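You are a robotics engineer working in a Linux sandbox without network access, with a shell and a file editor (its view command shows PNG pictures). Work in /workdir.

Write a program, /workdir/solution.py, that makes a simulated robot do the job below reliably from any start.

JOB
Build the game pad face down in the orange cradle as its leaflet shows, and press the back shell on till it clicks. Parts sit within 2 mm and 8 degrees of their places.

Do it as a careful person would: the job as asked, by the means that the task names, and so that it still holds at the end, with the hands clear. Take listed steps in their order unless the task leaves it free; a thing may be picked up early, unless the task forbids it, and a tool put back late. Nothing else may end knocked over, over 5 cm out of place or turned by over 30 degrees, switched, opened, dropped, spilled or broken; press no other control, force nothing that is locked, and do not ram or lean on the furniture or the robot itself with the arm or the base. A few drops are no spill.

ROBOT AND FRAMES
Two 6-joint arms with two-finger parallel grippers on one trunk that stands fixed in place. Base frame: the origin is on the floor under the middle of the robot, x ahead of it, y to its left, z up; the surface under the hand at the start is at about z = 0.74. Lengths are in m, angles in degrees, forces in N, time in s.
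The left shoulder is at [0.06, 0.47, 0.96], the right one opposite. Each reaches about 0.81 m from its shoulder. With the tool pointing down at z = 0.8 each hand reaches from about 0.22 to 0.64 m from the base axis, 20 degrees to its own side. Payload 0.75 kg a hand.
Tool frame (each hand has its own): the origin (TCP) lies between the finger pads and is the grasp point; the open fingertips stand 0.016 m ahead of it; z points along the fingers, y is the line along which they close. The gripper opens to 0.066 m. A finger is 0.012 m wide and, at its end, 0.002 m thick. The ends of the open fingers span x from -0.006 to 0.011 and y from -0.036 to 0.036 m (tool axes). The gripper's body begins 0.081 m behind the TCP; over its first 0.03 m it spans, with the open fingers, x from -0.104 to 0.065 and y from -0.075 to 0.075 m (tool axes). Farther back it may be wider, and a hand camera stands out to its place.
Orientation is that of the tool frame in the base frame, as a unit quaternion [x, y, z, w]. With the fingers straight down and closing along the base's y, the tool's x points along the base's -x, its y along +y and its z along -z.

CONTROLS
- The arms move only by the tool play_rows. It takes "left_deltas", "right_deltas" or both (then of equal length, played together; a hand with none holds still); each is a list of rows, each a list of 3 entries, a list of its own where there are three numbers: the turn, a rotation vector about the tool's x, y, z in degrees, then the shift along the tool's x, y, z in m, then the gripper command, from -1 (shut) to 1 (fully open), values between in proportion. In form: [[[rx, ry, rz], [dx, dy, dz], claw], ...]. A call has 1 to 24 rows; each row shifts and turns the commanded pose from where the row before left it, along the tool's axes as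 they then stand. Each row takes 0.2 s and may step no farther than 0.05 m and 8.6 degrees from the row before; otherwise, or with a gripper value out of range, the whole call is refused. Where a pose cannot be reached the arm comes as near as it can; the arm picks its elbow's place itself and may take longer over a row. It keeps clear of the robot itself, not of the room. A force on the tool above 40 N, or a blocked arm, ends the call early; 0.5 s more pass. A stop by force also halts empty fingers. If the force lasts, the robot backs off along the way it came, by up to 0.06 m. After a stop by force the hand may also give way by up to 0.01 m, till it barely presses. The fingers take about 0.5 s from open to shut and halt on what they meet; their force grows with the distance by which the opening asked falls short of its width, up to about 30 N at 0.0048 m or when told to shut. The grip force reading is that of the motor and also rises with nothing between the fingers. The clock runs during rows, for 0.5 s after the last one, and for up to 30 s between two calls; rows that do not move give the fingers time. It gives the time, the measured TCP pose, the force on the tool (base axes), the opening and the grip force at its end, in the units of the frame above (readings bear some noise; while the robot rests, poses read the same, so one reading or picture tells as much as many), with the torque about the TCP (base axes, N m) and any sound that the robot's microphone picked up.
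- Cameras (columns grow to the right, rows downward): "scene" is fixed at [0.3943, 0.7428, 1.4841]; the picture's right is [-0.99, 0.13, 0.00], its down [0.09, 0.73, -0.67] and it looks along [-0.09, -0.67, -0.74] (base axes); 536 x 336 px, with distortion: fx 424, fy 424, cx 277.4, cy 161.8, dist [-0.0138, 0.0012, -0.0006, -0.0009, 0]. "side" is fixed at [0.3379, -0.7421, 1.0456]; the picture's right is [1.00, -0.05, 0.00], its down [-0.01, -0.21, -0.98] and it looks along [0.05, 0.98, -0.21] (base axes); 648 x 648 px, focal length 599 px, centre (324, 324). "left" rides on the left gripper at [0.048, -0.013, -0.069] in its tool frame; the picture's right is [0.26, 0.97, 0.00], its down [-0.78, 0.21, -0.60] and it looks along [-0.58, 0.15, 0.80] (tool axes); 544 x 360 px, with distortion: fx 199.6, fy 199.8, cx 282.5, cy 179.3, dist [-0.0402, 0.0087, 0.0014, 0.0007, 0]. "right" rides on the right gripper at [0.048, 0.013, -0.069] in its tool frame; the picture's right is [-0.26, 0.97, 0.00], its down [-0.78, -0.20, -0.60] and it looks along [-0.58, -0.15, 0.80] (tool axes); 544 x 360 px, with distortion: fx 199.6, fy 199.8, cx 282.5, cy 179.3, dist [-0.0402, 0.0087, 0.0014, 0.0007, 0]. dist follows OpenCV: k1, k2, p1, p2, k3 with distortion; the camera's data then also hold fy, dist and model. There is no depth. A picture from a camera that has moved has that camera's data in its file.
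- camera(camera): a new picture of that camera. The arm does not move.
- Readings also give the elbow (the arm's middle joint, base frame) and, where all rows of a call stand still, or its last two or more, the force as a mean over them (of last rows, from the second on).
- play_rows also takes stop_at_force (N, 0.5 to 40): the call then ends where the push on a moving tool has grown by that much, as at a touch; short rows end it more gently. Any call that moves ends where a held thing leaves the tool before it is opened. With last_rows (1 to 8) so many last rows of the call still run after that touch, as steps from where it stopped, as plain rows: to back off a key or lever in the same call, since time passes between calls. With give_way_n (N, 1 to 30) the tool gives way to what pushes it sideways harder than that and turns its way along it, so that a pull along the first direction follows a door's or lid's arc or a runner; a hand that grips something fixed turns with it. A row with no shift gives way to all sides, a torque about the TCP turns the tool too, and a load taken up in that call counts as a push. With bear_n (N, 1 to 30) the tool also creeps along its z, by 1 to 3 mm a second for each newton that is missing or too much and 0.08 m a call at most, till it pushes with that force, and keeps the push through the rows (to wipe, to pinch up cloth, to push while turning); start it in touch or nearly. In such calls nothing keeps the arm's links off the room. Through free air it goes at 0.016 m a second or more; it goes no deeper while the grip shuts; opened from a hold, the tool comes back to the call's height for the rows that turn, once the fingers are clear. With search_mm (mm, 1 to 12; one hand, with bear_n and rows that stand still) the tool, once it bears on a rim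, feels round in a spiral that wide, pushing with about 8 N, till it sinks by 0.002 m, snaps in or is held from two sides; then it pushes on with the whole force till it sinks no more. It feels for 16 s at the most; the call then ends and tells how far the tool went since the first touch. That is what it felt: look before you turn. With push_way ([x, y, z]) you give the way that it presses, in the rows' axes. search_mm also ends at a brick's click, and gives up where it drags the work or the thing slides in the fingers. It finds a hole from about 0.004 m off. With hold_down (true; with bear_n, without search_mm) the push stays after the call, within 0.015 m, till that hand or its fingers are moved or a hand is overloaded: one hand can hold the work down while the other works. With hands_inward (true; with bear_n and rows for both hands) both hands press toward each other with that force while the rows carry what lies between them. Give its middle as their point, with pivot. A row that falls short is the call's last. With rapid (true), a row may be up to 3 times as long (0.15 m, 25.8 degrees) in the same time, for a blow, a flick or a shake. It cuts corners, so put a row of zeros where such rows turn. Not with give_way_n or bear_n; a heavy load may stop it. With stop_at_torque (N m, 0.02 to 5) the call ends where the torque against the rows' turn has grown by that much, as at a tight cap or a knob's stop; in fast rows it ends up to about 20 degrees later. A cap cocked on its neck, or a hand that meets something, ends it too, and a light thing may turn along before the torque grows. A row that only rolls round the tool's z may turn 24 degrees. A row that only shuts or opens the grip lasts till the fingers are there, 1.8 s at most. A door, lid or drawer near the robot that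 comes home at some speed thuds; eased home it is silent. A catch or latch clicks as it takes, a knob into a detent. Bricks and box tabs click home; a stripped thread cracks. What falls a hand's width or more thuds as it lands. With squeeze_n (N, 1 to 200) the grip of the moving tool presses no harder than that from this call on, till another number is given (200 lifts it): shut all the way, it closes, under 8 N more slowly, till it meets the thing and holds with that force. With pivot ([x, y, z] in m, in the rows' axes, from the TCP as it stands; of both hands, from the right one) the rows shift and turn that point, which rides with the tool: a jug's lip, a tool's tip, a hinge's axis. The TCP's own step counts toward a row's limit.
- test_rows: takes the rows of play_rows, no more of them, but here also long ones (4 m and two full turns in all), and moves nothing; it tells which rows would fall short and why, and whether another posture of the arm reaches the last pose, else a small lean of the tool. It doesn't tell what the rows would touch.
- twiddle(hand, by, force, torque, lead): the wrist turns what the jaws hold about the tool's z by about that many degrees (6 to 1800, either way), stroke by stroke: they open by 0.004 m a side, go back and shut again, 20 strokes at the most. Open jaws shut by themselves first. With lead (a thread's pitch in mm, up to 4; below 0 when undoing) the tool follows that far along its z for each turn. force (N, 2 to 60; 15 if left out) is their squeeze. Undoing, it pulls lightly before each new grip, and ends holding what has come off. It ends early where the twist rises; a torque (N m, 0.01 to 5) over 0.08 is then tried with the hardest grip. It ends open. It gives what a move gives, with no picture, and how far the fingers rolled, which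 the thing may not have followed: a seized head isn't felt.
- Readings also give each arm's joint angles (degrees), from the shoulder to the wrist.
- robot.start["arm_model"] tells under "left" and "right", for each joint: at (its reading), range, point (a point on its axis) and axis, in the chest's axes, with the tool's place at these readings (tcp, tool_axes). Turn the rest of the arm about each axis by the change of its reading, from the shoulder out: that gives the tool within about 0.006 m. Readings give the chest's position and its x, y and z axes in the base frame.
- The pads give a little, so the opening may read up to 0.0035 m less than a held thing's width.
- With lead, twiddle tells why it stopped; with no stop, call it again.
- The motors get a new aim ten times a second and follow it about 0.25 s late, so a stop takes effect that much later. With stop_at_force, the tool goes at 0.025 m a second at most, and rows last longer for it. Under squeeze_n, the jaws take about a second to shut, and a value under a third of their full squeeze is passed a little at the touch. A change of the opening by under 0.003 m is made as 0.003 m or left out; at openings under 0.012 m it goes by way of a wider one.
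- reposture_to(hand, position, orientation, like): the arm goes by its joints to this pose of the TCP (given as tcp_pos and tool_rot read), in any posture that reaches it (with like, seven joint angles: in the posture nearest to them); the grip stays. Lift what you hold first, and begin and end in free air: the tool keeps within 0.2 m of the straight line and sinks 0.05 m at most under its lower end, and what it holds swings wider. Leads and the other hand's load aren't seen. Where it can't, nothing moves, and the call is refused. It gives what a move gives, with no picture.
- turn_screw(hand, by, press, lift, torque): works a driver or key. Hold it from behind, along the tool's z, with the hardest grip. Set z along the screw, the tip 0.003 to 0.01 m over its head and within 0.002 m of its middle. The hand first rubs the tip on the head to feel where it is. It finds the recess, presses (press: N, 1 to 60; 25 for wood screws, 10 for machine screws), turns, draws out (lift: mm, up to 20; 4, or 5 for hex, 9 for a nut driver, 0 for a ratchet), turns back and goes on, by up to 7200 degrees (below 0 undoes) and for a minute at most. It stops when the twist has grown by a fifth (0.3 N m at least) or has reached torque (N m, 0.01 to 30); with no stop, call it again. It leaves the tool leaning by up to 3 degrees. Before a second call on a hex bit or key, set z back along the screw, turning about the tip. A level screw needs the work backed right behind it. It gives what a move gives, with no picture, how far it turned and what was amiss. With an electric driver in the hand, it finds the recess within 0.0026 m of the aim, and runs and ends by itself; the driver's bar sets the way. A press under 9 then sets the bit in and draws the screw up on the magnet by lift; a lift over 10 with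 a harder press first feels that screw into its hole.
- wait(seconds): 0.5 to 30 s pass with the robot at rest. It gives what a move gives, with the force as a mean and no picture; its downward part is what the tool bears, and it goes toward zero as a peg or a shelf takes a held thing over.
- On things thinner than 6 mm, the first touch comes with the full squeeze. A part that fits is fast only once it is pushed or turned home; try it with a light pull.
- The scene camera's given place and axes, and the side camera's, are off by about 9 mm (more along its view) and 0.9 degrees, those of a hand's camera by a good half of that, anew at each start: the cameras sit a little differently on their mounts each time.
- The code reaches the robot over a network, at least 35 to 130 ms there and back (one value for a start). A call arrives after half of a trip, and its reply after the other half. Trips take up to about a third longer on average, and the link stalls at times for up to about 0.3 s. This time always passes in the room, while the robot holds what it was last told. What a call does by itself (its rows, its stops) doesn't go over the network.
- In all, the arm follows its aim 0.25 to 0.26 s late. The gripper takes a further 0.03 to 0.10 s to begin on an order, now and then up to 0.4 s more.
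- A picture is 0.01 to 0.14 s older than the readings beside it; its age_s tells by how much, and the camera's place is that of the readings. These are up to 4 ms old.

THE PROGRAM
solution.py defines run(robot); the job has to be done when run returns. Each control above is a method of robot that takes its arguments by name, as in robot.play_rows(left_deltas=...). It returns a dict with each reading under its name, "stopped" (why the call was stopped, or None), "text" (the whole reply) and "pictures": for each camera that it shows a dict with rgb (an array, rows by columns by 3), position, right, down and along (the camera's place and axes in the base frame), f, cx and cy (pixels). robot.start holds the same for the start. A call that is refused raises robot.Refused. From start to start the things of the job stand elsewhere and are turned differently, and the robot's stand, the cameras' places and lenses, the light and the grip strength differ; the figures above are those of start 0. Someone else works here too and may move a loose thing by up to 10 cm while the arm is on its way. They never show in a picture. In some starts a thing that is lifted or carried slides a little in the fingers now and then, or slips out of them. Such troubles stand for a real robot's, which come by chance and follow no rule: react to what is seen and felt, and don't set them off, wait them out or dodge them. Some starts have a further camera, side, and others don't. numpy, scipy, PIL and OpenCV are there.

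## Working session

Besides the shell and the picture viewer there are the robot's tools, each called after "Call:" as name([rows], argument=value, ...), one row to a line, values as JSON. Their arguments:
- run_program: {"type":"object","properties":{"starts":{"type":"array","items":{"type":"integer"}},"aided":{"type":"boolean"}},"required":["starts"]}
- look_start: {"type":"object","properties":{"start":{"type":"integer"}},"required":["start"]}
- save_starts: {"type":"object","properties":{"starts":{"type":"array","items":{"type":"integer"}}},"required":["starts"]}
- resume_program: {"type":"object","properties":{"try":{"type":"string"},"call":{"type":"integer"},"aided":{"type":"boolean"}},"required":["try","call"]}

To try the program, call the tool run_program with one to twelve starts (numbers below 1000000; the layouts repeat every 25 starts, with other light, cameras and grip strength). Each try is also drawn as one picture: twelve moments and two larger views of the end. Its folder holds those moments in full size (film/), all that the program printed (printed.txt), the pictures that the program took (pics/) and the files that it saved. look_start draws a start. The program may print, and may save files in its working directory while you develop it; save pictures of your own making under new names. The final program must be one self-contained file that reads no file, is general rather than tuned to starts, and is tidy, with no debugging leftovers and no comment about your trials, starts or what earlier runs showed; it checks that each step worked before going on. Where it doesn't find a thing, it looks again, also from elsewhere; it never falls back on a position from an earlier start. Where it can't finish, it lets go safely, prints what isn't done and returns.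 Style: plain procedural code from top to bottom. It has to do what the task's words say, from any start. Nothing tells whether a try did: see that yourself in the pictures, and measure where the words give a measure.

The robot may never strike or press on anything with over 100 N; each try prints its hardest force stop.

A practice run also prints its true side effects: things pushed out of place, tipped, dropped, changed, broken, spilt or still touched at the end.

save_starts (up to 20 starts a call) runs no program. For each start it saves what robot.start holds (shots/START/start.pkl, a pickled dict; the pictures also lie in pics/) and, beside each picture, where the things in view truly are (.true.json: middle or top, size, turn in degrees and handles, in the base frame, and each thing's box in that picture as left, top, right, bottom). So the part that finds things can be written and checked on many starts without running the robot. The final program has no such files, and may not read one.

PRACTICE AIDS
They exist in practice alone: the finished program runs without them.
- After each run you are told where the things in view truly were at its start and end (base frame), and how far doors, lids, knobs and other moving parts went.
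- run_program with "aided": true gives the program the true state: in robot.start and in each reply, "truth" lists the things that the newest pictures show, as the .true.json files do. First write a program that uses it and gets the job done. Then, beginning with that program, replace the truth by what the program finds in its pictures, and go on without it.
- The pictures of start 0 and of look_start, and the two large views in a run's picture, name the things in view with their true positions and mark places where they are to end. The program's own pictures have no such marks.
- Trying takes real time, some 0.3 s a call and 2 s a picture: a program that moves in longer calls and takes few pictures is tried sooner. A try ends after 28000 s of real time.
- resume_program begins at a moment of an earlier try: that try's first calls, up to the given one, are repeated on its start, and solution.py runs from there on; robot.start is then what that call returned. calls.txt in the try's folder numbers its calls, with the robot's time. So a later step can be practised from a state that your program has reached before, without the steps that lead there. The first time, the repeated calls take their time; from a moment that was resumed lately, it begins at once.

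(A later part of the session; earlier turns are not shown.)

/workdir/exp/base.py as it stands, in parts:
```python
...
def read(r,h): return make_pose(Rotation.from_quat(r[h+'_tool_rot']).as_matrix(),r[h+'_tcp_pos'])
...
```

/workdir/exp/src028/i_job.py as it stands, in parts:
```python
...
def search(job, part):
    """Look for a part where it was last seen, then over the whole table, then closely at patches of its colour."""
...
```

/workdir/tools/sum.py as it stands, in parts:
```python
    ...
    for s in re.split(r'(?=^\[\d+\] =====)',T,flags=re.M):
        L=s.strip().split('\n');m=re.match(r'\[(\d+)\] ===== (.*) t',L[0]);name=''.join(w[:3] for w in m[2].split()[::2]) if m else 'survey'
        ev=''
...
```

Call:
run_program(starts=[301,305,306,307,309,310,311,312,313,314,315,324], aided=true)

```text
start 301: the program ran to its end; ended at 596 s after 432 calls; force stops 0; side effects: none; picture: runs/028_start301/film.png
truly, at the start (base frame, m): front shell middle [0.358, 0.082, 0.752], turned -96.0 degrees; direction key middle [0.479, 0.237, 0.747], turned -80.0 degrees; pad button middle [0.227, -0.079, 0.747], turned 67.0 degrees; pad button middle [0.455, 0.12, 0.747], turned -156.0 degrees; pad button middle [0.354, -0.24, 0.747], turned 46.0 degrees; pad button middle [0.513, -0.125, 0.747], turned -52.0 degrees; menu key middle [0.323, 0.219, 0.747], turned 103.0 degrees; menu key middle [0.557, 0.007, 0.747], turned 53.0 degrees; direction contact pad middle [0.263, 0.099, 0.75], turned -70.0 degrees; button contact pad middle [0.279, 0.027, 0.75], turned -87.0 degrees; menu contact pad middle [0.247, -0.031, 0.742], turned -111.0 degrees; pad circuit board middle [0.265, -0.186, 0.753], turned -73.0 degrees; back shell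 middle [0.358, -0.111, 0.748], turned 88.0 degrees; pink cloth middle [0.466, 0.383, 0.759], its own corners [[0.438, 0.345, 0.741], [0.393, 0.415, 0.76], [0.396, 0.358, 0.757], [0.597, 0.32, 0.757]], 23% lying open; clock oscillator middle [0.415, -0.375, 0.751], turned -90.0 degrees; program chip middle [0.47, -0.375, 0.749], turned -90.0 degrees
truly, at the end (base frame, m): front shell middle [0.463, -0.065, 0.763], turned -90.0 degrees; direction key middle [0.462, -0.11, 0.755], turned -90.0 degrees; pad button middle [0.473, -0.01, 0.755], turned -23.0 degrees; pad button middle [0.473, -0.03, 0.755], turned -21.0 degrees; pad button middle [0.453, -0.01, 0.755], turned -57.0 degrees; pad button middle [0.453, -0.03, 0.755], turned -60.0 degrees; menu key middle [0.452, -0.075, 0.755], turned 90.0 degrees; menu key middle [0.452, -0.056, 0.755], turned 90.0 degrees; direction contact pad middle [0.463, -0.11, 0.765], turned 89.0 degrees; button contact pad middle [0.463, -0.02, 0.765], turned 90.0 degrees; menu contact pad middle [0.457, -0.066, 0.765], turned -90.0 degrees; pad circuit board middle [0.462, -0.065, 0.772], turned -90.0 degrees; back shell middle [0.463, -0.065, 0.774], turned 90.0 degrees; relay middle [0.415, -0.44, 0.758], turned -90.0 degrees; memory module middle [0.36, -0.535, 0.757], turned -90.0 degrees; clock oscillator middle [0.415, -0.375, 0.751], turned -90.0 degrees
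The game pad is built and its back shell has clicked home.

start 305: the program ran to its end; ended at 678 s after 473 calls; force stops 0; side effects: none; picture: runs/028_start305/film.png
truly, at the start (base frame, m): front shell middle [0.408, 0.095, 0.752], turned -88.0 degrees; direction key middle [0.511, 0.219, 0.747], turned 161.0 degrees; pad button middle [0.478, 0.159, 0.747], turned 6.0 degrees; pad button middle [0.347, -0.184, 0.747], turned -23.0 degrees; pad button middle [0.588, -0.01, 0.747], turned 59.0 degrees; pad button middle [0.62, -0.046, 0.747], turned 71.0 degrees; menu key middle [0.346, 0.267, 0.747], turned 76.0 degrees; menu key middle [0.481, 0.277, 0.747], turned 54.0 degrees; direction contact pad middle [0.324, 0.215, 0.749], turned -88.0 degrees; button contact pad middle [0.414, 0.223, 0.742], turned -84.0 degrees; menu contact pad middle [0.321, 0.12, 0.75], turned -64.0 degrees; pad circuit board middle [0.321, -0.061, 0.753], turned -97.0 degrees; back shell middle [0.428, -0.117, 0.748], turned -87.0 degrees; clock oscillator middle [0.465, -0.275, 0.751], turned -90.0 degrees; program chip middle [0.52, -0.275, 0.749], turned -90.0 degrees; pink cloth middle [0.516, 0.483, 0.759], its own corners [[0.488, 0.444, 0.741], [0.443, 0.515, 0.76], [0.446, 0.457, 0.757], [0.647, 0.419, 0.757]], 23% lying open
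truly, at the end (base frame, m): front shell middle [0.513, 0.035, 0.763], turned -90.0 degrees; direction key middle [0.512, -0.009, 0.755], turned 90.0 degrees; pad button middle [0.522, 0.09, 0.755], turned -113.0 degrees; pad button middle [0.522, 0.071, 0.755], turned 160.0 degrees; pad button middle [0.503, 0.09, 0.755], turned -116.0 degrees; pad button middle [0.502, 0.07, 0.755], turned -89.0 degrees; menu key middle [0.502, 0.026, 0.755], turned -91.0 degrees; menu key middle [0.501, 0.045, 0.755], turned 90.0 degrees; direction contact pad middle [0.513, -0.009, 0.765], turned 90.0 degrees; button contact pad middle [0.513, 0.08, 0.765], turned 90.0 degrees; menu contact pad middle [0.507, 0.036, 0.765], turned -90.0 degrees; pad circuit board middle [0.513, 0.035, 0.772], turned -90.0 degrees; back shell middle [0.513, 0.035, 0.774], turned -90.0 degrees; memory module middle [0.41, -0.435, 0.757], turned -90.0 degrees; memory module middle [0.465, -0.435, 0.757], turned -90.0 degrees; relay middle [0.465, -0.34, 0.758], turned -90.0 degrees
The game pad is built and its back shell has clicked home.

start 306: the program ran to its end; ended at 592 s after 429 calls; force stops 0; side effects: none; picture: runs/028_start306/film.png
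truly, at the start (base frame, m): front shell middle [0.535, 0.232, 0.752], turned 21.0 degrees; direction key middle [0.468, 0.078, 0.747], turned -91.0 degrees; pad button middle [0.383, -0.275, 0.747], turned 61.0 degrees; pad button middle [0.54, -0.142, 0.747], turned 48.0 degrees; pad button middle [0.578, -0.097, 0.747], turned 46.0 degrees; pad button middle [0.225, -0.093, 0.747], turned 88.0 degrees; menu key middle [0.224, 0.028, 0.747], turned -74.0 degrees; menu key middle [0.537, -0.003, 0.747], turned -136.0 degrees; direction contact pad middle [0.369, 0.004, 0.742], turned -74.0 degrees; button contact pad middle [0.297, 0.027, 0.748], turned -95.0 degrees; menu contact pad middle [0.254, -0.037, 0.747], turned -100.0 degrees; pad circuit board middle [0.274, -0.167, 0.753], turned -89.0 degrees; back shell middle [0.362, -0.127, 0.748], turned -76.0 degrees; pink cloth middle [0.466, 0.383, 0.759], its own corners [[0.438, 0.344, 0.741], [0.393, 0.415, 0.76], [0.396, 0.357, 0.757], [0.597, 0.319, 0.757]], 23% lying open; clock oscillator middle [0.415, -0.375, 0.751], turned -90.0 degrees; program chip middle [0.47, -0.375, 0.749], turned -90.0 degrees
truly, at the end (base frame, m): front shell middle [0.463, -0.065, 0.763], turned -90.0 degrees; direction key middle [0.462, -0.11, 0.755], turned 90.0 degrees; pad button middle [0.473, -0.01, 0.755], turned 127.0 degrees; pad button middle [0.473, -0.03, 0.755], turned 80.0 degrees; pad button middle [0.453, -0.01, 0.755], turned 3.0 degrees; pad button middle [0.453, -0.031, 0.755], turned -39.0 degrees; menu key middle [0.451, -0.075, 0.755], turned 90.0 degrees; menu key middle [0.451, -0.056, 0.755], turned -90.0 degrees; direction contact pad middle [0.463, -0.11, 0.765], turned -90.0 degrees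; button contact pad middle [0.462, -0.02, 0.765], turned -90.0 degrees; menu contact pad middle [0.458, -0.066, 0.765], turned -90.0 degrees; pad circuit board middle [0.462, -0.065, 0.772], turned -90.0 degrees; back shell middle [0.463, -0.065, 0.774], turned -90.0 degrees; relay middle [0.415, -0.44, 0.758], turned -90.0 degrees; clock oscillator middle [0.415, -0.375, 0.751], turned -90.0 degrees; memory module middle [0.36, -0.535, 0.757], turned -90.0 degrees
The game pad is built and its back shell has clicked home.

start 307: the program ran to its end; ended at 528 s after 405 calls; force stops 0; side effects: none; picture: runs/028_start307/film.png
truly, at the start (base frame, m): front shell middle [0.351, 0.158, 0.752], turned 19.0 degrees; direction key middle [0.485, -0.361, 0.747], turned -176.0 degrees; pad button middle [0.209, -0.279, 0.747], turned 161.0 degrees; pad button middle [0.566, -0.163, 0.747], turned -123.0 degrees; pad button middle [0.311, -0.389, 0.747], turned -110.0 degrees; pad button middle [0.583, -0.205, 0.747], turned 19.0 degrees; menu key middle [0.463, 0.038, 0.747], turned 32.0 degrees; menu key middle [0.56, -0.11, 0.747], turned -171.0 degrees; direction contact pad middle [0.357, -0.013, 0.742], turned -128.0 degrees; button contact pad middle [0.359, -0.116, 0.742], turned -96.0 degrees; menu contact pad middle [0.261, -0.094, 0.748], turned -93.0 degrees; pad circuit board middle [0.258, -0.282, 0.753], turned -91.0 degrees; back shell middle [0.346, -0.256, 0.748], turned 94.0 degrees; clock oscillator middle [0.415, -0.475, 0.751], turned -90.0 degrees; program chip middle [0.47, -0.475, 0.749], turned -90.0 degrees; relay middle [0.415, -0.54, 0.758], turned -90.0 degrees
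truly, at the end (base frame, m): front shell middle [0.463, -0.165, 0.763], turned -90.0 degrees; direction key middle [0.463, -0.21, 0.755], turned -90.0 degrees; pad button middle [0.473, -0.111, 0.755], turned 125.0 degrees; pad button middle [0.472, -0.131, 0.755], turned -137.0 degrees; pad button middle [0.453, -0.11, 0.755], turned -69.0 degrees; pad button middle [0.453, -0.13, 0.755], turned 47.0 degrees; menu key middle [0.452, -0.175, 0.755], turned -90.0 degrees; menu key middle [0.452, -0.156, 0.755], turned 90.0 degrees; direction contact pad middle [0.463, -0.21, 0.765], turned -90.0 degrees; button contact pad middle [0.463, -0.12, 0.765], turned -90.0 degrees; menu contact pad middle [0.458, -0.165, 0.765], turned -90.0 degrees; pad circuit board middle [0.462, -0.166, 0.772], turned -90.0 degrees; back shell middle [0.463, -0.165, 0.774], turned 90.0 degrees; contact cleaner can middle [0.283, 0.515, 0.792], turned -90.0 degrees; grease pot middle [0.283, 0.577, 0.765], turned -90.0 degrees; clock oscillator middle [0.415, -0.475, 0.751], turned -90.0 degrees
The game pad is built and its back shell has clicked home.

start 309: the program ran to its end; ended at 663 s after 462 calls; force stops 0; side effects: none; picture: runs/028_start309/film.png
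truly, at the start (base frame, m): front shell middle [0.431, 0.213, 0.752], turned -134.0 degrees; direction key middle [0.569, 0.163, 0.747], turned 116.0 degrees; pad button middle [0.342, -0.073, 0.747], turned 4.0 degrees; pad button middle [0.577, 0.045, 0.747], turned 65.0 degrees; pad button middle [0.561, -0.104, 0.747], turned -88.0 degrees; pad button middle [0.542, -0.265, 0.747], turned -11.0 degrees; menu key middle [0.602, 0.23, 0.747], turned 141.0 degrees; menu key middle [0.495, -0.207, 0.747], turned -45.0 degrees; direction contact pad middle [0.365, 0.057, 0.742], turned -116.0 degrees; button contact pad middle [0.293, 0.099, 0.748], turned -89.0 degrees; menu contact pad middle [0.26, -0.011, 0.742], turned -82.0 degrees; pad circuit board middle [0.246, -0.161, 0.75], turned -90.0 degrees; back shell middle [0.35, -0.2, 0.748], turned -96.0 degrees; clock oscillator middle [0.415, -0.375, 0.751], turned -90.0 degrees; program chip middle [0.47, -0.375, 0.749], turned -90.0 degrees; relay middle [0.415, -0.44, 0.758], turned -90.0 degrees
truly, at the end (base frame, m): front shell middle [0.463, -0.065, 0.763], turned -90.0 degrees; direction key middle [0.462, -0.11, 0.755], turned 90.0 degrees; pad button middle [0.473, -0.011, 0.755], turned -103.0 degrees; pad button middle [0.472, -0.03, 0.755], turned -108.0 degrees; pad button middle [0.453, -0.01, 0.755], turned -78.0 degrees; pad button middle [0.453, -0.03, 0.755], turned 99.0 degrees; menu key middle [0.452, -0.074, 0.755], turned 90.0 degrees; menu key middle [0.452, -0.055, 0.755], turned 90.0 degrees; direction contact pad middle [0.463, -0.11, 0.765], turned -90.0 degrees; button contact pad middle [0.463, -0.02, 0.765], turned -90.0 degrees; menu contact pad middle [0.458, -0.065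, 0.765], turned -90.0 degrees; pad circuit board middle [0.463, -0.065, 0.772], turned -90.0 degrees; back shell middle [0.463, -0.065, 0.774], turned 90.0 degrees; relay middle [0.415, -0.44, 0.758], turned -90.0 degrees; memory module middle [0.36, -0.535, 0.757], turned -90.0 degrees; clock oscillator middle [0.415, -0.375, 0.751], turned -90.0 degrees
The game pad is built and its back shell has clicked home.

start 310: the program ran to its end; ended at 584 s after 427 calls; force stops 0; side effects: none; picture: runs/028_start310/film.png
truly, at the start (base frame, m): front shell middle [0.365, 0.12, 0.752], turned -84.0 degrees; direction key middle [0.503, 0.241, 0.747], turned 47.0 degrees; pad button middle [0.547, -0.167, 0.747], turned 11.0 degrees; pad button middle [0.473, 0.186, 0.747], turned 175.0 degrees; pad button middle [0.538, -0.095, 0.747], turned -76.0 degrees; pad button middle [0.499, -0.12, 0.747], turned -124.0 degrees; menu key middle [0.56, 0.156, 0.747], turned -169.0 degrees; menu key middle [0.403, 0.353, 0.747], turned 153.0 degrees; direction contact pad middle [0.336, 0.258, 0.742], turned -112.0 degrees; button contact pad middle [0.286, 0.165, 0.742], turned -85.0 degrees; menu contact pad middle [0.255, 0.057, 0.747], turned -93.0 degrees; pad circuit board middle [0.248, -0.063, 0.751], turned -88.0 degrees; back shell middle [0.358, -0.09, 0.748], turned 84.0 degrees; pink cloth middle [0.466, 0.483, 0.759], its own corners [[0.438, 0.444, 0.741], [0.393, 0.515, 0.76], [0.396, 0.457, 0.757], [0.597, 0.419, 0.757]], 23% lying open; clock oscillator middle [0.415, -0.275, 0.751], turned -90.0 degrees; program chip middle [0.47, -0.275, 0.749], turned -90.0 degrees
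truly, at the end (base frame, m): front shell middle [0.463, 0.035, 0.763], turned -90.0 degrees; direction key middle [0.463, -0.01, 0.755], turned -90.0 degrees; pad button middle [0.473, 0.09, 0.755], turned 126.0 degrees; pad button middle [0.473, 0.07, 0.755], turned 98.0 degrees; pad button middle [0.452, 0.09, 0.755], turned -34.0 degrees; pad button middle [0.453, 0.07, 0.755], turned -141.0 degrees; menu key middle [0.452, 0.045, 0.755], turned -90.0 degrees; menu key middle [0.452, 0.026, 0.755], turned -90.0 degrees; direction contact pad middle [0.463, -0.01, 0.765], turned 90.0 degrees; button contact pad middle [0.463, 0.08, 0.765], turned 90.0 degrees; menu contact pad middle [0.458, 0.035, 0.765], turned -89.0 degrees; pad circuit board middle [0.463, 0.035, 0.772], turned -90.0 degrees; back shell middle [0.463, 0.035, 0.774], turned 90.0 degrees; memory module middle [0.36, -0.435, 0.757], turned -90.0 degrees; memory module middle [0.415, -0.435, 0.757], turned -90.0 degrees; relay middle [0.415, -0.34, 0.758], turned -90.0 degrees
The game pad is built and its back shell has clicked home.

start 311: the program ran to its end; ended at 587 s after 422 calls; force stops 0; side effects: none; picture: runs/028_start311/film.png
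truly, at the start (base frame, m): front shell middle [0.394, 0.083, 0.752], turned -102.0 degrees; direction key middle [0.563, -0.011, 0.747], turned -137.0 degrees; pad button middle [0.583, -0.187, 0.747], turned -128.0 degrees; pad button middle [0.486, -0.212, 0.747], turned 83.0 degrees; pad button middle [0.539, -0.083, 0.747], turned -97.0 degrees; pad button middle [0.615, -0.277, 0.747], turned -32.0 degrees; menu key middle [0.525, -0.179, 0.747], turned -94.0 degrees; menu key middle [0.491, 0.07, 0.747], turned -114.0 degrees; direction contact pad middle [0.287, 0.16, 0.742], turned -76.0 degrees; button contact pad middle [0.249, 0.026, 0.748], turned -80.0 degrees; menu contact pad middle [0.266, -0.049, 0.75], turned -85.0 degrees; pad circuit board middle [0.268, -0.2, 0.753], turned -100.0 degrees; back shell middle [0.367, -0.147, 0.748], turned -82.0 degrees; clock oscillator middle [0.415, -0.375, 0.751], turned -90.0 degrees; program chip middle [0.47, -0.375, 0.749], turned -90.0 degrees; relay middle [0.415, -0.44, 0.758], turned -90.0 degrees
truly, at the end (base frame, m): front shell middle [0.463, -0.065, 0.763], turned -90.0 degrees; direction key middle [0.463, -0.11, 0.755], turned 180.0 degrees; pad button middle [0.473, -0.01, 0.755], turned -88.0 degrees; pad button middle [0.473, -0.03, 0.755], turned -132.0 degrees; pad button middle [0.453, -0.01, 0.755], turned -81.0 degrees; pad button middle [0.453, -0.03, 0.755], turned -21.0 degrees; menu key middle [0.452, -0.056, 0.755], turned -90.0 degrees; menu key middle [0.452, -0.075, 0.755], turned -90.0 degrees; direction contact pad middle [0.463, -0.11, 0.765], turned 90.0 degrees; button contact pad middle [0.463, -0.02, 0.765], turned 90.0 degrees; menu contact pad middle [0.458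, -0.065, 0.765], turned -90.0 degrees; pad circuit board middle [0.462, -0.065, 0.772], turned -90.0 degrees; back shell middle [0.463, -0.065, 0.774], turned 90.0 degrees; relay middle [0.415, -0.44, 0.758], turned -90.0 degrees; memory module middle [0.36, -0.535, 0.757], turned -90.0 degrees; clock oscillator middle [0.415, -0.375, 0.751], turned -90.0 degrees
The game pad is built and its back shell has clicked home.

start 312: the program ran to its end; ended at 637 s after 446 calls; force stops 0; side effects: none; picture: runs/028_start312/film.png
truly, at the start (base frame, m): front shell middle [0.461, 0.302, 0.752], turned 92.0 degrees; direction key middle [0.541, -0.029, 0.747], turned -41.0 degrees; pad button middle [0.506, -0.112, 0.747], turned 167.0 degrees; pad button middle [0.354, 0.097, 0.747], turned 46.0 degrees; pad button middle [0.377, 0.048, 0.747], turned 2.0 degrees; pad button middle [0.274, -0.178, 0.747], turned 129.0 degrees; menu key middle [0.533, 0.127, 0.747], turned -149.0 degrees; menu key middle [0.441, -0.159, 0.747], turned -54.0 degrees; direction contact pad middle [0.383, 0.254, 0.742], turned -92.0 degrees; button contact pad middle [0.365, 0.176, 0.742], turned -54.0 degrees; menu contact pad middle [0.231, 0.035, 0.742], turned -91.0 degrees; pad circuit board middle [0.298, -0.056, 0.751], turned -92.0 degrees; back shell middle [0.37, -0.068, 0.748], turned -88.0 degrees; clock oscillator middle [0.415, -0.275, 0.751], turned -90.0 degrees; pink cloth middle [0.466, 0.483, 0.759], its own corners [[0.438, 0.445, 0.741], [0.393, 0.515, 0.76], [0.396, 0.458, 0.757], [0.597, 0.42, 0.757]], 23% lying open; program chip middle [0.47, -0.275, 0.749], turned -90.0 degrees
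truly, at the end (base frame, m): front shell middle [0.463, 0.036, 0.763], turned -90.0 degrees; direction key middle [0.463, -0.009, 0.755], turned -90.0 degrees; pad button middle [0.473, 0.09, 0.755], turned 74.0 degrees; pad button middle [0.473, 0.071, 0.755], turned -42.0 degrees; pad button middle [0.453, 0.091, 0.755], turned 10.0 degrees; pad button middle [0.452, 0.07, 0.755], turned 15.0 degrees; menu key middle [0.452, 0.026, 0.755], turned -90.0 degrees; menu key middle [0.452, 0.045, 0.755], turned 90.0 degrees; direction contact pad middle [0.463, -0.009, 0.765], turned 90.0 degrees; button contact pad middle [0.463, 0.08, 0.765], turned 90.0 degrees; menu contact pad middle [0.458, 0.035, 0.765], turned -90.0 degrees; pad circuit board middle [0.463, 0.036, 0.772], turned -90.0 degrees; back shell middle [0.463, 0.036, 0.774], turned -90.0 degrees; memory module middle [0.36, -0.435, 0.757], turned -90.0 degrees; memory module middle [0.415, -0.435, 0.757], turned -90.0 degrees; relay middle [0.415, -0.34, 0.758], turned -90.0 degrees
The game pad is built and its back shell has clicked home.

start 313: the program ran to its end; ended at 696 s after 353 calls; force stops 0; side effects: none; picture: runs/028_start313/film.png
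truly, at the start (base frame, m): front shell middle [0.355, 0.13, 0.752], turned -79.0 degrees; direction key middle [0.358, 0.373, 0.747], turned -156.0 degrees; pad button middle [0.551, -0.134, 0.747], turned 45.0 degrees; pad button middle [0.54, 0.06, 0.747], turned -138.0 degrees; pad button middle [0.485, 0.223, 0.747], turned -123.0 degrees; pad button middle [0.483, -0.112, 0.747], turned 178.0 degrees; menu key middle [0.426, 0.156, 0.747], turned 35.0 degrees; menu key middle [0.48, 0.278, 0.747], turned 13.0 degrees; direction contact pad middle [0.358, 0.314, 0.742], turned -87.0 degrees; button contact pad middle [0.249, 0.161, 0.742], turned -90.0 degrees; menu contact pad middle [0.272, 0.038, 0.748], turned -80.0 degrees; pad circuit board middle [0.267, -0.093, 0.753], turned -85.0 degrees; back shell middle [0.374, -0.083, 0.748], turned -85.0 degrees; clock oscillator middle [0.415, -0.275, 0.751], turned -90.0 degrees; program chip middle [0.47, -0.275, 0.749], turned -90.0 degrees; relay middle [0.415, -0.34, 0.758], turned -90.0 degrees
truly, at the end (base frame, m): front shell middle [0.463, 0.035, 0.763], turned -90.0 degrees; direction key middle [0.463, -0.01, 0.755], turned -90.0 degrees; pad button middle [0.472, 0.09, 0.755], turned 176.0 degrees; pad button middle [0.473, 0.071, 0.755], turned -140.0 degrees; pad button middle [0.485, 0.223, 0.747], turned -123.0 degrees; pad button middle [0.483, -0.112, 0.747], turned 178.0 degrees; menu key middle [0.452, 0.045, 0.755], turned -90.0 degrees; menu key middle [0.452, 0.025, 0.755], turned 90.0 degrees; direction contact pad middle [0.358, 0.314, 0.742], turned -87.0 degrees; button contact pad middle [0.249, 0.161, 0.742], turned -90.0 degrees; menu contact pad middle [0.272, 0.038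, 0.748], turned -80.0 degrees; pad circuit board middle [0.267, -0.093, 0.753], turned -85.0 degrees; back shell middle [0.374, -0.083, 0.748], turned -85.0 degrees; memory module middle [0.36, -0.435, 0.757], turned -90.0 degrees; memory module middle [0.415, -0.435, 0.757], turned -90.0 degrees; relay middle [0.415, -0.34, 0.758], turned -90.0 degrees
The game pad is not finished. Not fitted: white button, purple button, menu contact pad, direction contact pad, button contact pad, circuit board, back shell

start 314: the program ran to its end; ended at 622 s after 442 calls; force stops 0; side effects: none; picture: runs/028_start314/film.png
truly, at the start (base frame, m): front shell middle [0.353, 0.037, 0.752], turned -94.0 degrees; direction key middle [0.367, 0.205, 0.747], turned -52.0 degrees; pad button middle [0.465, -0.235, 0.747], turned -170.0 degrees; pad button middle [0.551, 0.041, 0.747], turned 2.0 degrees; pad button middle [0.531, -0.225, 0.747], turned 50.0 degrees; pad button middle [0.515, -0.266, 0.747], turned -106.0 degrees; menu key middle [0.54, 0.244, 0.747], turned -14.0 degrees; menu key middle [0.224, -0.056, 0.747], turned -116.0 degrees; direction contact pad middle [0.26, 0.121, 0.748], turned -90.0 degrees; button contact pad middle [0.272, 0.045, 0.748], turned -87.0 degrees; menu contact pad middle [0.254, -0.011, 0.742], turned -88.0 degrees; pad circuit board middle [0.273, -0.18, 0.753], turned -90.0 degrees; back shell middle [0.352, -0.189, 0.748], turned -96.0 degrees; clock oscillator middle [0.415, -0.375, 0.751], turned -90.0 degrees; program chip middle [0.47, -0.375, 0.749], turned -90.0 degrees; pink cloth middle [0.466, 0.383, 0.759], its own corners [[0.438, 0.345, 0.741], [0.393, 0.415, 0.76], [0.396, 0.358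, 0.757], [0.597, 0.32, 0.757]], 23% lying open
truly, at the end (base frame, m): front shell middle [0.463, -0.065, 0.763], turned -90.0 degrees; direction key middle [0.463, -0.11, 0.755], turned -90.0 degrees; pad button middle [0.473, -0.01, 0.755], turned 84.0 degrees; pad button middle [0.473, -0.03, 0.755], turned -2.0 degrees; pad button middle [0.453, -0.01, 0.755], turned -14.0 degrees; pad button middle [0.452, -0.03, 0.755], turned 58.0 degrees; menu key middle [0.451, -0.075, 0.755], turned -90.0 degrees; menu key middle [0.451, -0.056, 0.755], turned 90.0 degrees; direction contact pad middle [0.462, -0.11, 0.765], turned -90.0 degrees; button contact pad middle [0.463, -0.02, 0.765], turned 90.0 degrees; menu contact pad middle [0.457, -0.065, 0.765], turned -90.0 degrees; pad circuit board middle [0.462, -0.065, 0.772], turned -90.0 degrees; back shell middle [0.463, -0.065, 0.774], turned 90.0 degrees; relay middle [0.415, -0.44, 0.758], turned -90.0 degrees; memory module middle [0.36, -0.535, 0.757], turned -90.0 degrees; clock oscillator middle [0.415, -0.375, 0.751], turned -90.0 degrees
The game pad is built and its back shell has clicked home.

start 315: the program ran to its end; ended at 668 s after 438 calls; force stops 0; side effects: none; picture: runs/028_start315/film.png
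truly, at the start (base frame, m): front shell middle [0.391, 0.276, 0.752], turned 161.0 degrees; direction key middle [0.638, 0.055, 0.747], turned 26.0 degrees; pad button middle [0.662, -0.095, 0.747], turned -105.0 degrees; pad button middle [0.625, -0.122, 0.747], turned -149.0 degrees; pad button middle [0.657, -0.18, 0.747], turned 29.0 degrees; pad button middle [0.436, -0.212, 0.747], turned -136.0 degrees; menu key middle [0.491, 0.149, 0.747], turned -105.0 degrees; menu key middle [0.468, 0.187, 0.747], turned -153.0 degrees; direction contact pad middle [0.425, 0.133, 0.742], turned -67.0 degrees; button contact pad middle [0.411, 0.059, 0.742], turned -69.0 degrees; menu contact pad middle [0.321, 0.01, 0.75], turned -126.0 degrees; pad circuit board middle [0.313, -0.117, 0.753], turned -86.0 degrees; back shell middle [0.405, -0.069, 0.748], turned -94.0 degrees; pink cloth middle [0.516, 0.433, 0.759], its own corners [[0.488, 0.395, 0.741], [0.443, 0.465, 0.76], [0.446, 0.408, 0.757], [0.647, 0.37, 0.757]], 23% lying open; clock oscillator middle [0.465, -0.325, 0.751], turned -90.0 degrees; program chip middle [0.52, -0.325, 0.749], turned -90.0 degrees
truly, at the end (base frame, m): front shell middle [0.513, -0.015, 0.763], turned -90.0 degrees; direction key middle [0.513, -0.061, 0.755], turned -180.0 degrees; pad button middle [0.522, 0.04, 0.755], turned 74.0 degrees; pad button middle [0.523, 0.02, 0.755], turned -116.0 degrees; pad button middle [0.502, 0.04, 0.755], turned 29.0 degrees; pad button middle [0.502, 0.02, 0.755], turned -60.0 degrees; menu key middle [0.502, -0.006, 0.755], turned -90.0 degrees; menu key middle [0.502, -0.025, 0.755], turned 90.0 degrees; direction contact pad middle [0.513, -0.06, 0.765], turned -89.0 degrees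; button contact pad middle [0.512, 0.03, 0.765], turned -90.0 degrees; menu contact pad middle [0.508, -0.016, 0.765], turned -89.0 degrees; pad circuit board middle [0.512, -0.015, 0.772], turned -90.0 degrees; back shell middle [0.513, -0.015, 0.774], turned -90.0 degrees; memory module middle [0.41, -0.485, 0.757], turned -90.0 degrees; relay middle [0.465, -0.39, 0.758], turned -90.0 degrees; memory module middle [0.465, -0.485, 0.757], turned -90.0 degrees
The game pad is built and its back shell has clicked home.

start 324: the program ran to its end; ended at 638 s after 452 calls; force stops 0; side effects: none; picture: runs/028_start324/film.png
truly, at the start (base frame, m): front shell middle [0.426, 0.033, 0.752], turned -96.0 degrees; direction key middle [0.54, 0.101, 0.747], turned 2.0 degrees; pad button middle [0.6, -0.168, 0.747], turned 75.0 degrees; pad button middle [0.542, -0.192, 0.747], turned -171.0 degrees; pad button middle [0.598, -0.029, 0.747], turned -54.0 degrees; pad button middle [0.614, 0.02, 0.747], turned -74.0 degrees; menu key middle [0.552, 0.22, 0.747], turned 107.0 degrees; menu key middle [0.465, 0.142, 0.747], turned 171.0 degrees; direction contact pad middle [0.318, 0.082, 0.748], turned -101.0 degrees; button contact pad middle [0.334, 0.018, 0.75], turned -103.0 degrees; menu contact pad middle [0.32, -0.054, 0.75], turned -100.0 degrees; pad circuit board middle [0.328, -0.2, 0.753], turned -79.0 degrees; back shell middle [0.414, -0.177, 0.748], turned -90.0 degrees; clock oscillator middle [0.465, -0.375, 0.751], turned -90.0 degrees; program chip middle [0.52, -0.375, 0.749], turned -90.0 degrees; relay middle [0.465, -0.44, 0.758], turned -90.0 degrees
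truly, at the end (base frame, m): front shell middle [0.513, -0.065, 0.763], turned -90.0 degrees; direction key middle [0.513, -0.111, 0.755], turned -90.0 degrees; pad button middle [0.523, -0.01, 0.755], turned 125.0 degrees; pad button middle [0.523, -0.03, 0.755], turned -111.0 degrees; pad button middle [0.503, -0.011, 0.755], turned -13.0 degrees; pad button middle [0.503, -0.03, 0.755], turned 113.0 degrees; menu key middle [0.501, -0.075, 0.755], turned -90.0 degrees; menu key middle [0.502, -0.056, 0.755], turned -90.0 degrees; direction contact pad middle [0.513, -0.11, 0.765], turned -90.0 degrees; button contact pad middle [0.513, -0.02, 0.765], turned -90.0 degrees; menu contact pad middle [0.508, -0.065, 0.765], turned -91.0 degrees; pad circuit board middle [0.512, -0.065, 0.772], turned -90.0 degrees; back shell middle [0.513, -0.065, 0.774], turned -90.0 degrees; memory module middle [0.41, -0.535, 0.757], turned -90.0 degrees; relay middle [0.465, -0.44, 0.758], turned -90.0 degrees; clock oscillator middle [0.465, -0.375, 0.751], turned -90.0 degrees
The game pad is built and its back shell has clicked home.
```

```bash
cd /workdir && python tools/sum.py 028 | cut -c1-420; cat > tools/best.py <<'EOF'
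# best.py RUN_startS from to : notes with runs of recognise lines collapsed to the best
import sys,re
L=open(f'/workdir/runs/{sys.argv[1]}/notes.txt').read().split('\n');a,b=int(sys.argv[2]),int(sys.argv[3]);pat=sys.argv[4] if len(sys.argv)>4 else '.'
out=[];key=None
for l in L:
    m=re.match(r'\[(\d+)\]',l)
    if not m or not a<=int(m[1])<=b or 'nudge' in l or not re.search(pat,l): continue
    l=re.sub(r'\s+',' ',l);r=re.match(r'(\[\d+\] recognise .*?) (s\S+ q(\S+) n\S+ t\S+ d\S+|none)',l)
    if r:
        q=float(r[3] or 0)
        if key==r[1]:
            out[-1][2]+=1
            if q>out[-1][0]: out[-1][:2]=q,r[0]
        else: out.append([q,r[0],1])
        key=r[1]
    else: key=None;out.append([0,l,1])
for q,l,n in out: print(l[:150],f'x{n}' if n>1 else '')
EOF
python tools/best.py 028_start313 0 260 white | head -60; grep -h PRESS runs/028_*/notes.txt | tr -s ' ' | head -14
```

```text
028_start301 otwp fro@16:cgrrrr firkey@46:cgr seckey@73:cDcgr dir@120:cDcg tea@189:cgr pur@246:cgr butpad@330:cgr bac@385:c<force394><LOST394>cgp(snap)p | [432] real 713.84 cpu 76.96
028_start305 otwp firkey@41:cgrrrrrgr seckey@80:cgr tea@158:cDcgrrrr whi@212:cDcgrrrr pur@261:cDcg dirpad@335:csDcg bac@435:<moved437>cg<no462>p(snap)p | [473] real 800.00 cpu 94.06
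028_start306 otwp firkey@41:cgrrr dir@129:cDcg ora@176:cgr menpad@277:cDcg cir@374:cg<no398> bac@400:cgp(snap)p | [429] real 701.26 cpu 84.61
028_start307 otwp fro@16:cDcg pur@216:cgr butpad@298:cgrrr bac@374:cg<no395>p(snap)p | [405] real 645.04 cpu 66.87
028_start309 otwp firkey@41:cgrr seckey@73:cDcgrr dir@120:cDcgr tea@189:<moved195>cg dirpad@310:cDcg butpad@357:csgrrr cir@387:cDcgrrrr bac@431:cg<no451>p(snap)p | [462] real 765.56 cpu 87.69
028_start310 otwp ora@116:cDcgrrrr menpad@245:cDcgrrr butpad@324:cgr cir@353:cDcg bac@395:cg<no415>pp(snap)p | [427] real 716.37 cpu 76.93
028_start311 otwp fro@16:<moved19>cgrrrr firkey@52:cgr seckey@77:cDcgr dir@125:cgr ora@152:cgr tea@177:cgr whi@204:cgr dirpad@290:cDcg bac@392:cgpp(snap)p | [422] real 714.55 cpu 77.03
028_start312 otwp seckey@67:cgrr ora@124:cDcgr tea@169:cgr pur@220:cgr menpad@249:cDcgrr dirpad@297:cgr butpad@328:cgr cir@357:cgrrrrr<no386><no388>cgrrrr bac@418:cgp(snap)p | [446] real 839.85 cpu 82.07
028_start313 otwp firkey@39:cgr seckey@64:cgr dir@89:cgr ora@114:cDcg tea@158:cgr whi@184:<moved186><nopick197><moved205><moved218><moved221>c<nopick233>c<nopick253><nopick302><nopick325><nopick349> | [353] real 803.25 cpu 193.44
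028_start314 otwp seckey@68:cDcg dir@112:cDcg ora@159:cgrrrr whi@219:cgrrrr dirpad@302:cDcg butpad@350:cgrrr bac@408:cg<no431>p(snap)p | [442] real 751.97 cpu 82.74
028_start315 otwp seckey@64:cgr dir@92:cDcgrrr ora@142:cDcgrrr whi@220:cgrrrr menpad@275:cgr dirpad@302:c<force316><LOST316>cgr cir@380:cgr bac@407:cgpp(snap)p | [438] real 785.74 cpu 78.13
028_start324 otwp fro@16:cgr firkey@42:cDcgrrrr seckey@94:cDcg dir@143:cDcg ora@189:cgrrr pur@273:cDcg bac@421:cg<no441>p(snap)p | [452] real 746.84 cpu 83.33
[7] recognise white button s0.74 q0.56 n20 t0.02 d0.36 x2
[9] track white button none 
[12] track white button s0.41 q0.22 n20 t0.01 d0.44 [ 0.28 0.14 -19.24 -0.83 0.09 1.75] 
[14] track white button s0.67 q0.38 n16 t0.12 d0.48 [-0.33 -0.01 -7.7 1. -1.77 -0.46] 
[16] track white button none 
[39] RINGS ('orange', 'teal', 'white', 'purple') [[0.09, 1.78, 0.4, 0.97], [1.86, 0.07, 0.39, 0.79], [0.87, 0.65, 0.0, 0.44], [1.28, 0.75, 0.18, 0.08] 
[184] ===== white button t 248.10 
[184] plan white button left (0, 0, 13.4, 0, 15) lean 27 tilt 0 cost 3.45 spot None q [ -65. 57. 59. -25. 46. -123.] 
[186] recognise white button s0.26 q0.18 n18 t0.02 d0.18 
[186] MOVED white button TRUE [483, -112, 747] y178 t0 
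[188] recognise white button s0.75 q0.63 n82 t0.02 d0.16 x9
[188] plan white button left (0, 0, 13.4, 0, 15) lean -10 tilt 8 cost 0.58 spot None q [-69. 56. 54. -7. 54. 5.] 
[190] recognise white button s0.82 q0.67 n114 t0.01 d0.13 x9
[190] plan white button left (0, 0, 13.4, 0, 15) lean -19 tilt 5 cost 0.92 spot None q [-67. 52. 62. -15. 45. 31.] 
[193] track white button s0.83 q0.58 n80 t0.01 d0.14 [ 0.02 2.88 8.69 9.66 -3.72 1. ] 
[193] recognise white button s0.79 q0.65 n79 t0.01 d0.13 x9
[193] plan white button left (0, 0, 13.4, 0, 15) lean -10 tilt 8 cost 0.82 spot None q [-69. 58. 50. -9. 57. 11.] 
[195] track white button s0.92 q0.60 n85 t0.01 d0.13 [-2.15 2.53 4.91 5.66 -4.78 7.75] 
[195] plan white button left (0, 0, 13.4, 0, 15) lean -10 tilt 7 cost 0.48 spot None q [-70. 55. 54. -6. 55. 7.] 
[197] track white button s0.73 q0.56 n77 t0.01 d0.11 [-3.36 -0.05 3.46 3.9 -1.75 -0.71] 
[200] plan white button left (0, 0, 13.4, 0, 15) lean -10 tilt 7 cost 1.13 spot None q [-72. 57. 50. 3. 60. -45.] 
[202] recognise white button s0.73 q0.61 n95 t0.01 d0.14 x9
[202] plan white button left (0, 0, 13.4, 0, 15) lean 19 tilt 4 cost 1.34 spot None q [ -67. 56. 55. -16. 55. -120.] 
[205] track white button s0.59 q0.24 n45 t0.05 d0.14 [ 9.28 -3.63 -9.65 -4.85 1.86 2.12] 
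[205] recognise white button s0.51 q0.28 n37 t0.05 d0.15 x9
[205] MOVED white button TRUE [483, -112, 747] y178 t0 
[205] recognise white button s0.96 q0.73 n67 t0.02 d0.13 x27
[205] plan white button left (0, 0, 13.4, 0, 15) lean 10 tilt 14 cost 0.94 spot None q [-71. 56. 53. -5. 56. 137.] 
[208] recognise white button s0.82 q0.59 n92 t0.02 d0.14 x9
[208] plan white button left (0, 0, 13.4, 0, 15) lean 10 tilt 11 cost 1.38 spot None q [-71. 60. 46. -2. 62. 136.] 
[211] track white button s0.88 q0.71 n70 t0.01 d0.13 [-8.37 -2.77 -5.02 -4.26 -4.78 15.27] 
[211] recognise white button s1.00 q0.89 n75 t0.01 d0.13 x9
[211] plan white button left (0, 0, 13.4, 0, 15) lean 27 tilt 44 cost 2.11 spot None q [-63. 56. 57. -32. 54. 152.] 
[213] track white button s0.47 q0.32 n34 t0.02 d0.13 [ 7.51 11.15 -5.68 2.39 -5.33 9.78] 
[213] recognise white button s0.89 q0.68 n89 t0.01 d0.13 x9
[213] plan white button left (0, 0, 13.4, 0, 15) lean 19 tilt 8 cost 1.56 spot None q [ -65. 56. 57. -23. 53. -134.] 
[216] track white button s0.87 q0.61 n75 t0.02 d0.13 [-9.21 -0.96 -2.4 -4.4 0.1 15.08] 
[216] recognise white button s0.99 q0.78 n71 t0.02 d0.13 x9
[216] plan white button left (0, 0, 13.4, 0, 15) lean 19 tilt 4 cost 1.06 spot None q [ -67. 55. 57. -15. 49. -135.] 
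[218] track white button s0.72 q0.54 n63 t0.01 d0.13 [ 0.07 3.37 -6.53 1.7 -1.7 11.68] 
[218] recognise white button s0.60 q0.25 n59 t0.06 d0.16 x9
[218] MOVED white button TRUE [483, -112, 747] y178 t0 
[218] recognise white button s0.73 q0.37 n98 t0.02 d0.16 x9
[218] plan white button right (0, 0, 13.4, 0, 15) lean 278 tilt 78 cost 6.97 spot (array([0.3 , 0.01]), 100) q [ 52. 32. 105. 8. 55. 135.] 
[221] recognise white button s0.18 q0.08 n24 t0.09 d0.15 x8
[221] track white button s0.14 q0.08 n6 t0.02 d0.14 [ -7.04 -5.16 -3.4 -9.31 -2.16 -17.79] 
[221] MOVED white button TRUE [483, -112, 747] y178 t0 
[223] recognise white button s0.73 q0.51 n51 t0.02 d0.22 x9
[223] plan white button right (0, 0, 13.4, 0, 15) lean -34 tilt 24 cost 3.66 spot None q [ 55. 28. 110. 15. 46. -130.] 
[225] recognise white button s0.87 q0.54 n58 t0.02 d0.13 x9
[225] plan white button right (0, 0, 13.4, 0, 15) lean 10 tilt 24 cost 3.29 spot (array([0.3, 0. ]), 0) q [ 51. 28. 108. 20. 48. -142.] 
[228] track white button s0.90 q0.62 n56 t0.02 d0.15 [-0.17 2.28 -4.94 0.15 -0.13 1.45] 
[228] plan white button right (0, 0, 13.4, 0, 15) lean 10 tilt 24 cost 3.25 spot (array([0.3, 0. ]), 0) q [ 51. 29. 107. 19. 49. -139.] 
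[230] track white button s0.62 q0.37 n53 t0.03 d0.12 [ 4.27 2.09 -8.43 0.11 -2.32 9.71] 
[234] plan white button right (0, 0, 13.4, 0, 15) lean 10 tilt 26 cost 3.72 spot (array([0.3, 0. ]), 0) q [ 51. 37. 94. 16. 67. -72.] 
[236] recognise white button s0.72 q0.41 n52 t0.03 d0.14 x9
[236] plan white button right (0, 0, 13.4, 0, 15) lean 34 tilt 31 cost 4.00 spot None q [ 60. 37. 93. -2. 68. -71.] 
[239] track white button s0.78 q0.55 n43 t0.01 d0.15 [ 0.75 1.7 0.9 7.05 6.12 -5.91] 
[239] plan white button right (0, 0, 13.4, 0, 15) lean 34 tilt 31 cost 4.00 spot None q [ 62. 29. 109. -4. 44. -94.] 
[241] track white button s1.00 q0.82 n85 t0.01 d0.12 [ -3.13 -11.32 0.75 1.43 4.31 27.02] 
[428] PRESS 0 14 [1.1, -0.4, 14.6] [ 0.01 -0.02 17.82]
[429] PRESS 0 20 [-1.1, -1.3, 19.7] [ 0.11 -0.2 17.02]
[469] PRESS 0 14 [-1.0, 1.0, 13.9] [ 0.83 1.9 16.88]
[470] PRESS 0 20 [-3.0, 1.8, 17.8] [ 0.8 1.62 15.76]
[425] PRESS 0 14 [-0.3, -0.5, 14.8] [-0.21 0.87 18.83]
[426] PRESS 0 20 [-0.2, -0.7, 19.9] [ 0.32 0.46 17.84]
[401] PRESS 0 14 [-1.2, -0.9, 14.5] [ 0.92 -0.85 17.86]
[402] PRESS 0 20 [-1.1, -1.4, 19.8] [ 1.01 -0.98 16.8 ]
[458] PRESS 0 14 [0.6, 0.7, 13.7] [-0.07 0.19 17.45]
[459] PRESS 0 20 [1.1, -0.2, 18.5] [ 0.31 -0.23 16.24]
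[422] PRESS 0 14 [1.3, -0.4, 13.3] [ 0.07 0.95 17.11]
[423] PRESS 0 20 [0.8, 1.7, 18.8] [ 0.15 0.91 16.83]
[424] PRESS 0 26 [0.0, 2.4, 26.0] [-0.11 0.7 15.7 ]
[417] PRESS 0 14 [0.3, -0.1, 14.5] [-0.2 0.3 17.71]
```

```bash
cd /workdir && export OMP_NUM_THREADS=1 OPENBLAS_NUM_THREADS=1; python tools/see.py 028_start313 /tmp/a.png 4 380 7:white:m50 186:white:m100 188:white:m100 188:white:rm40 190:white:m40 205:white:m40 211:white:m40 241:white:m40
```

```text
(no output)
```

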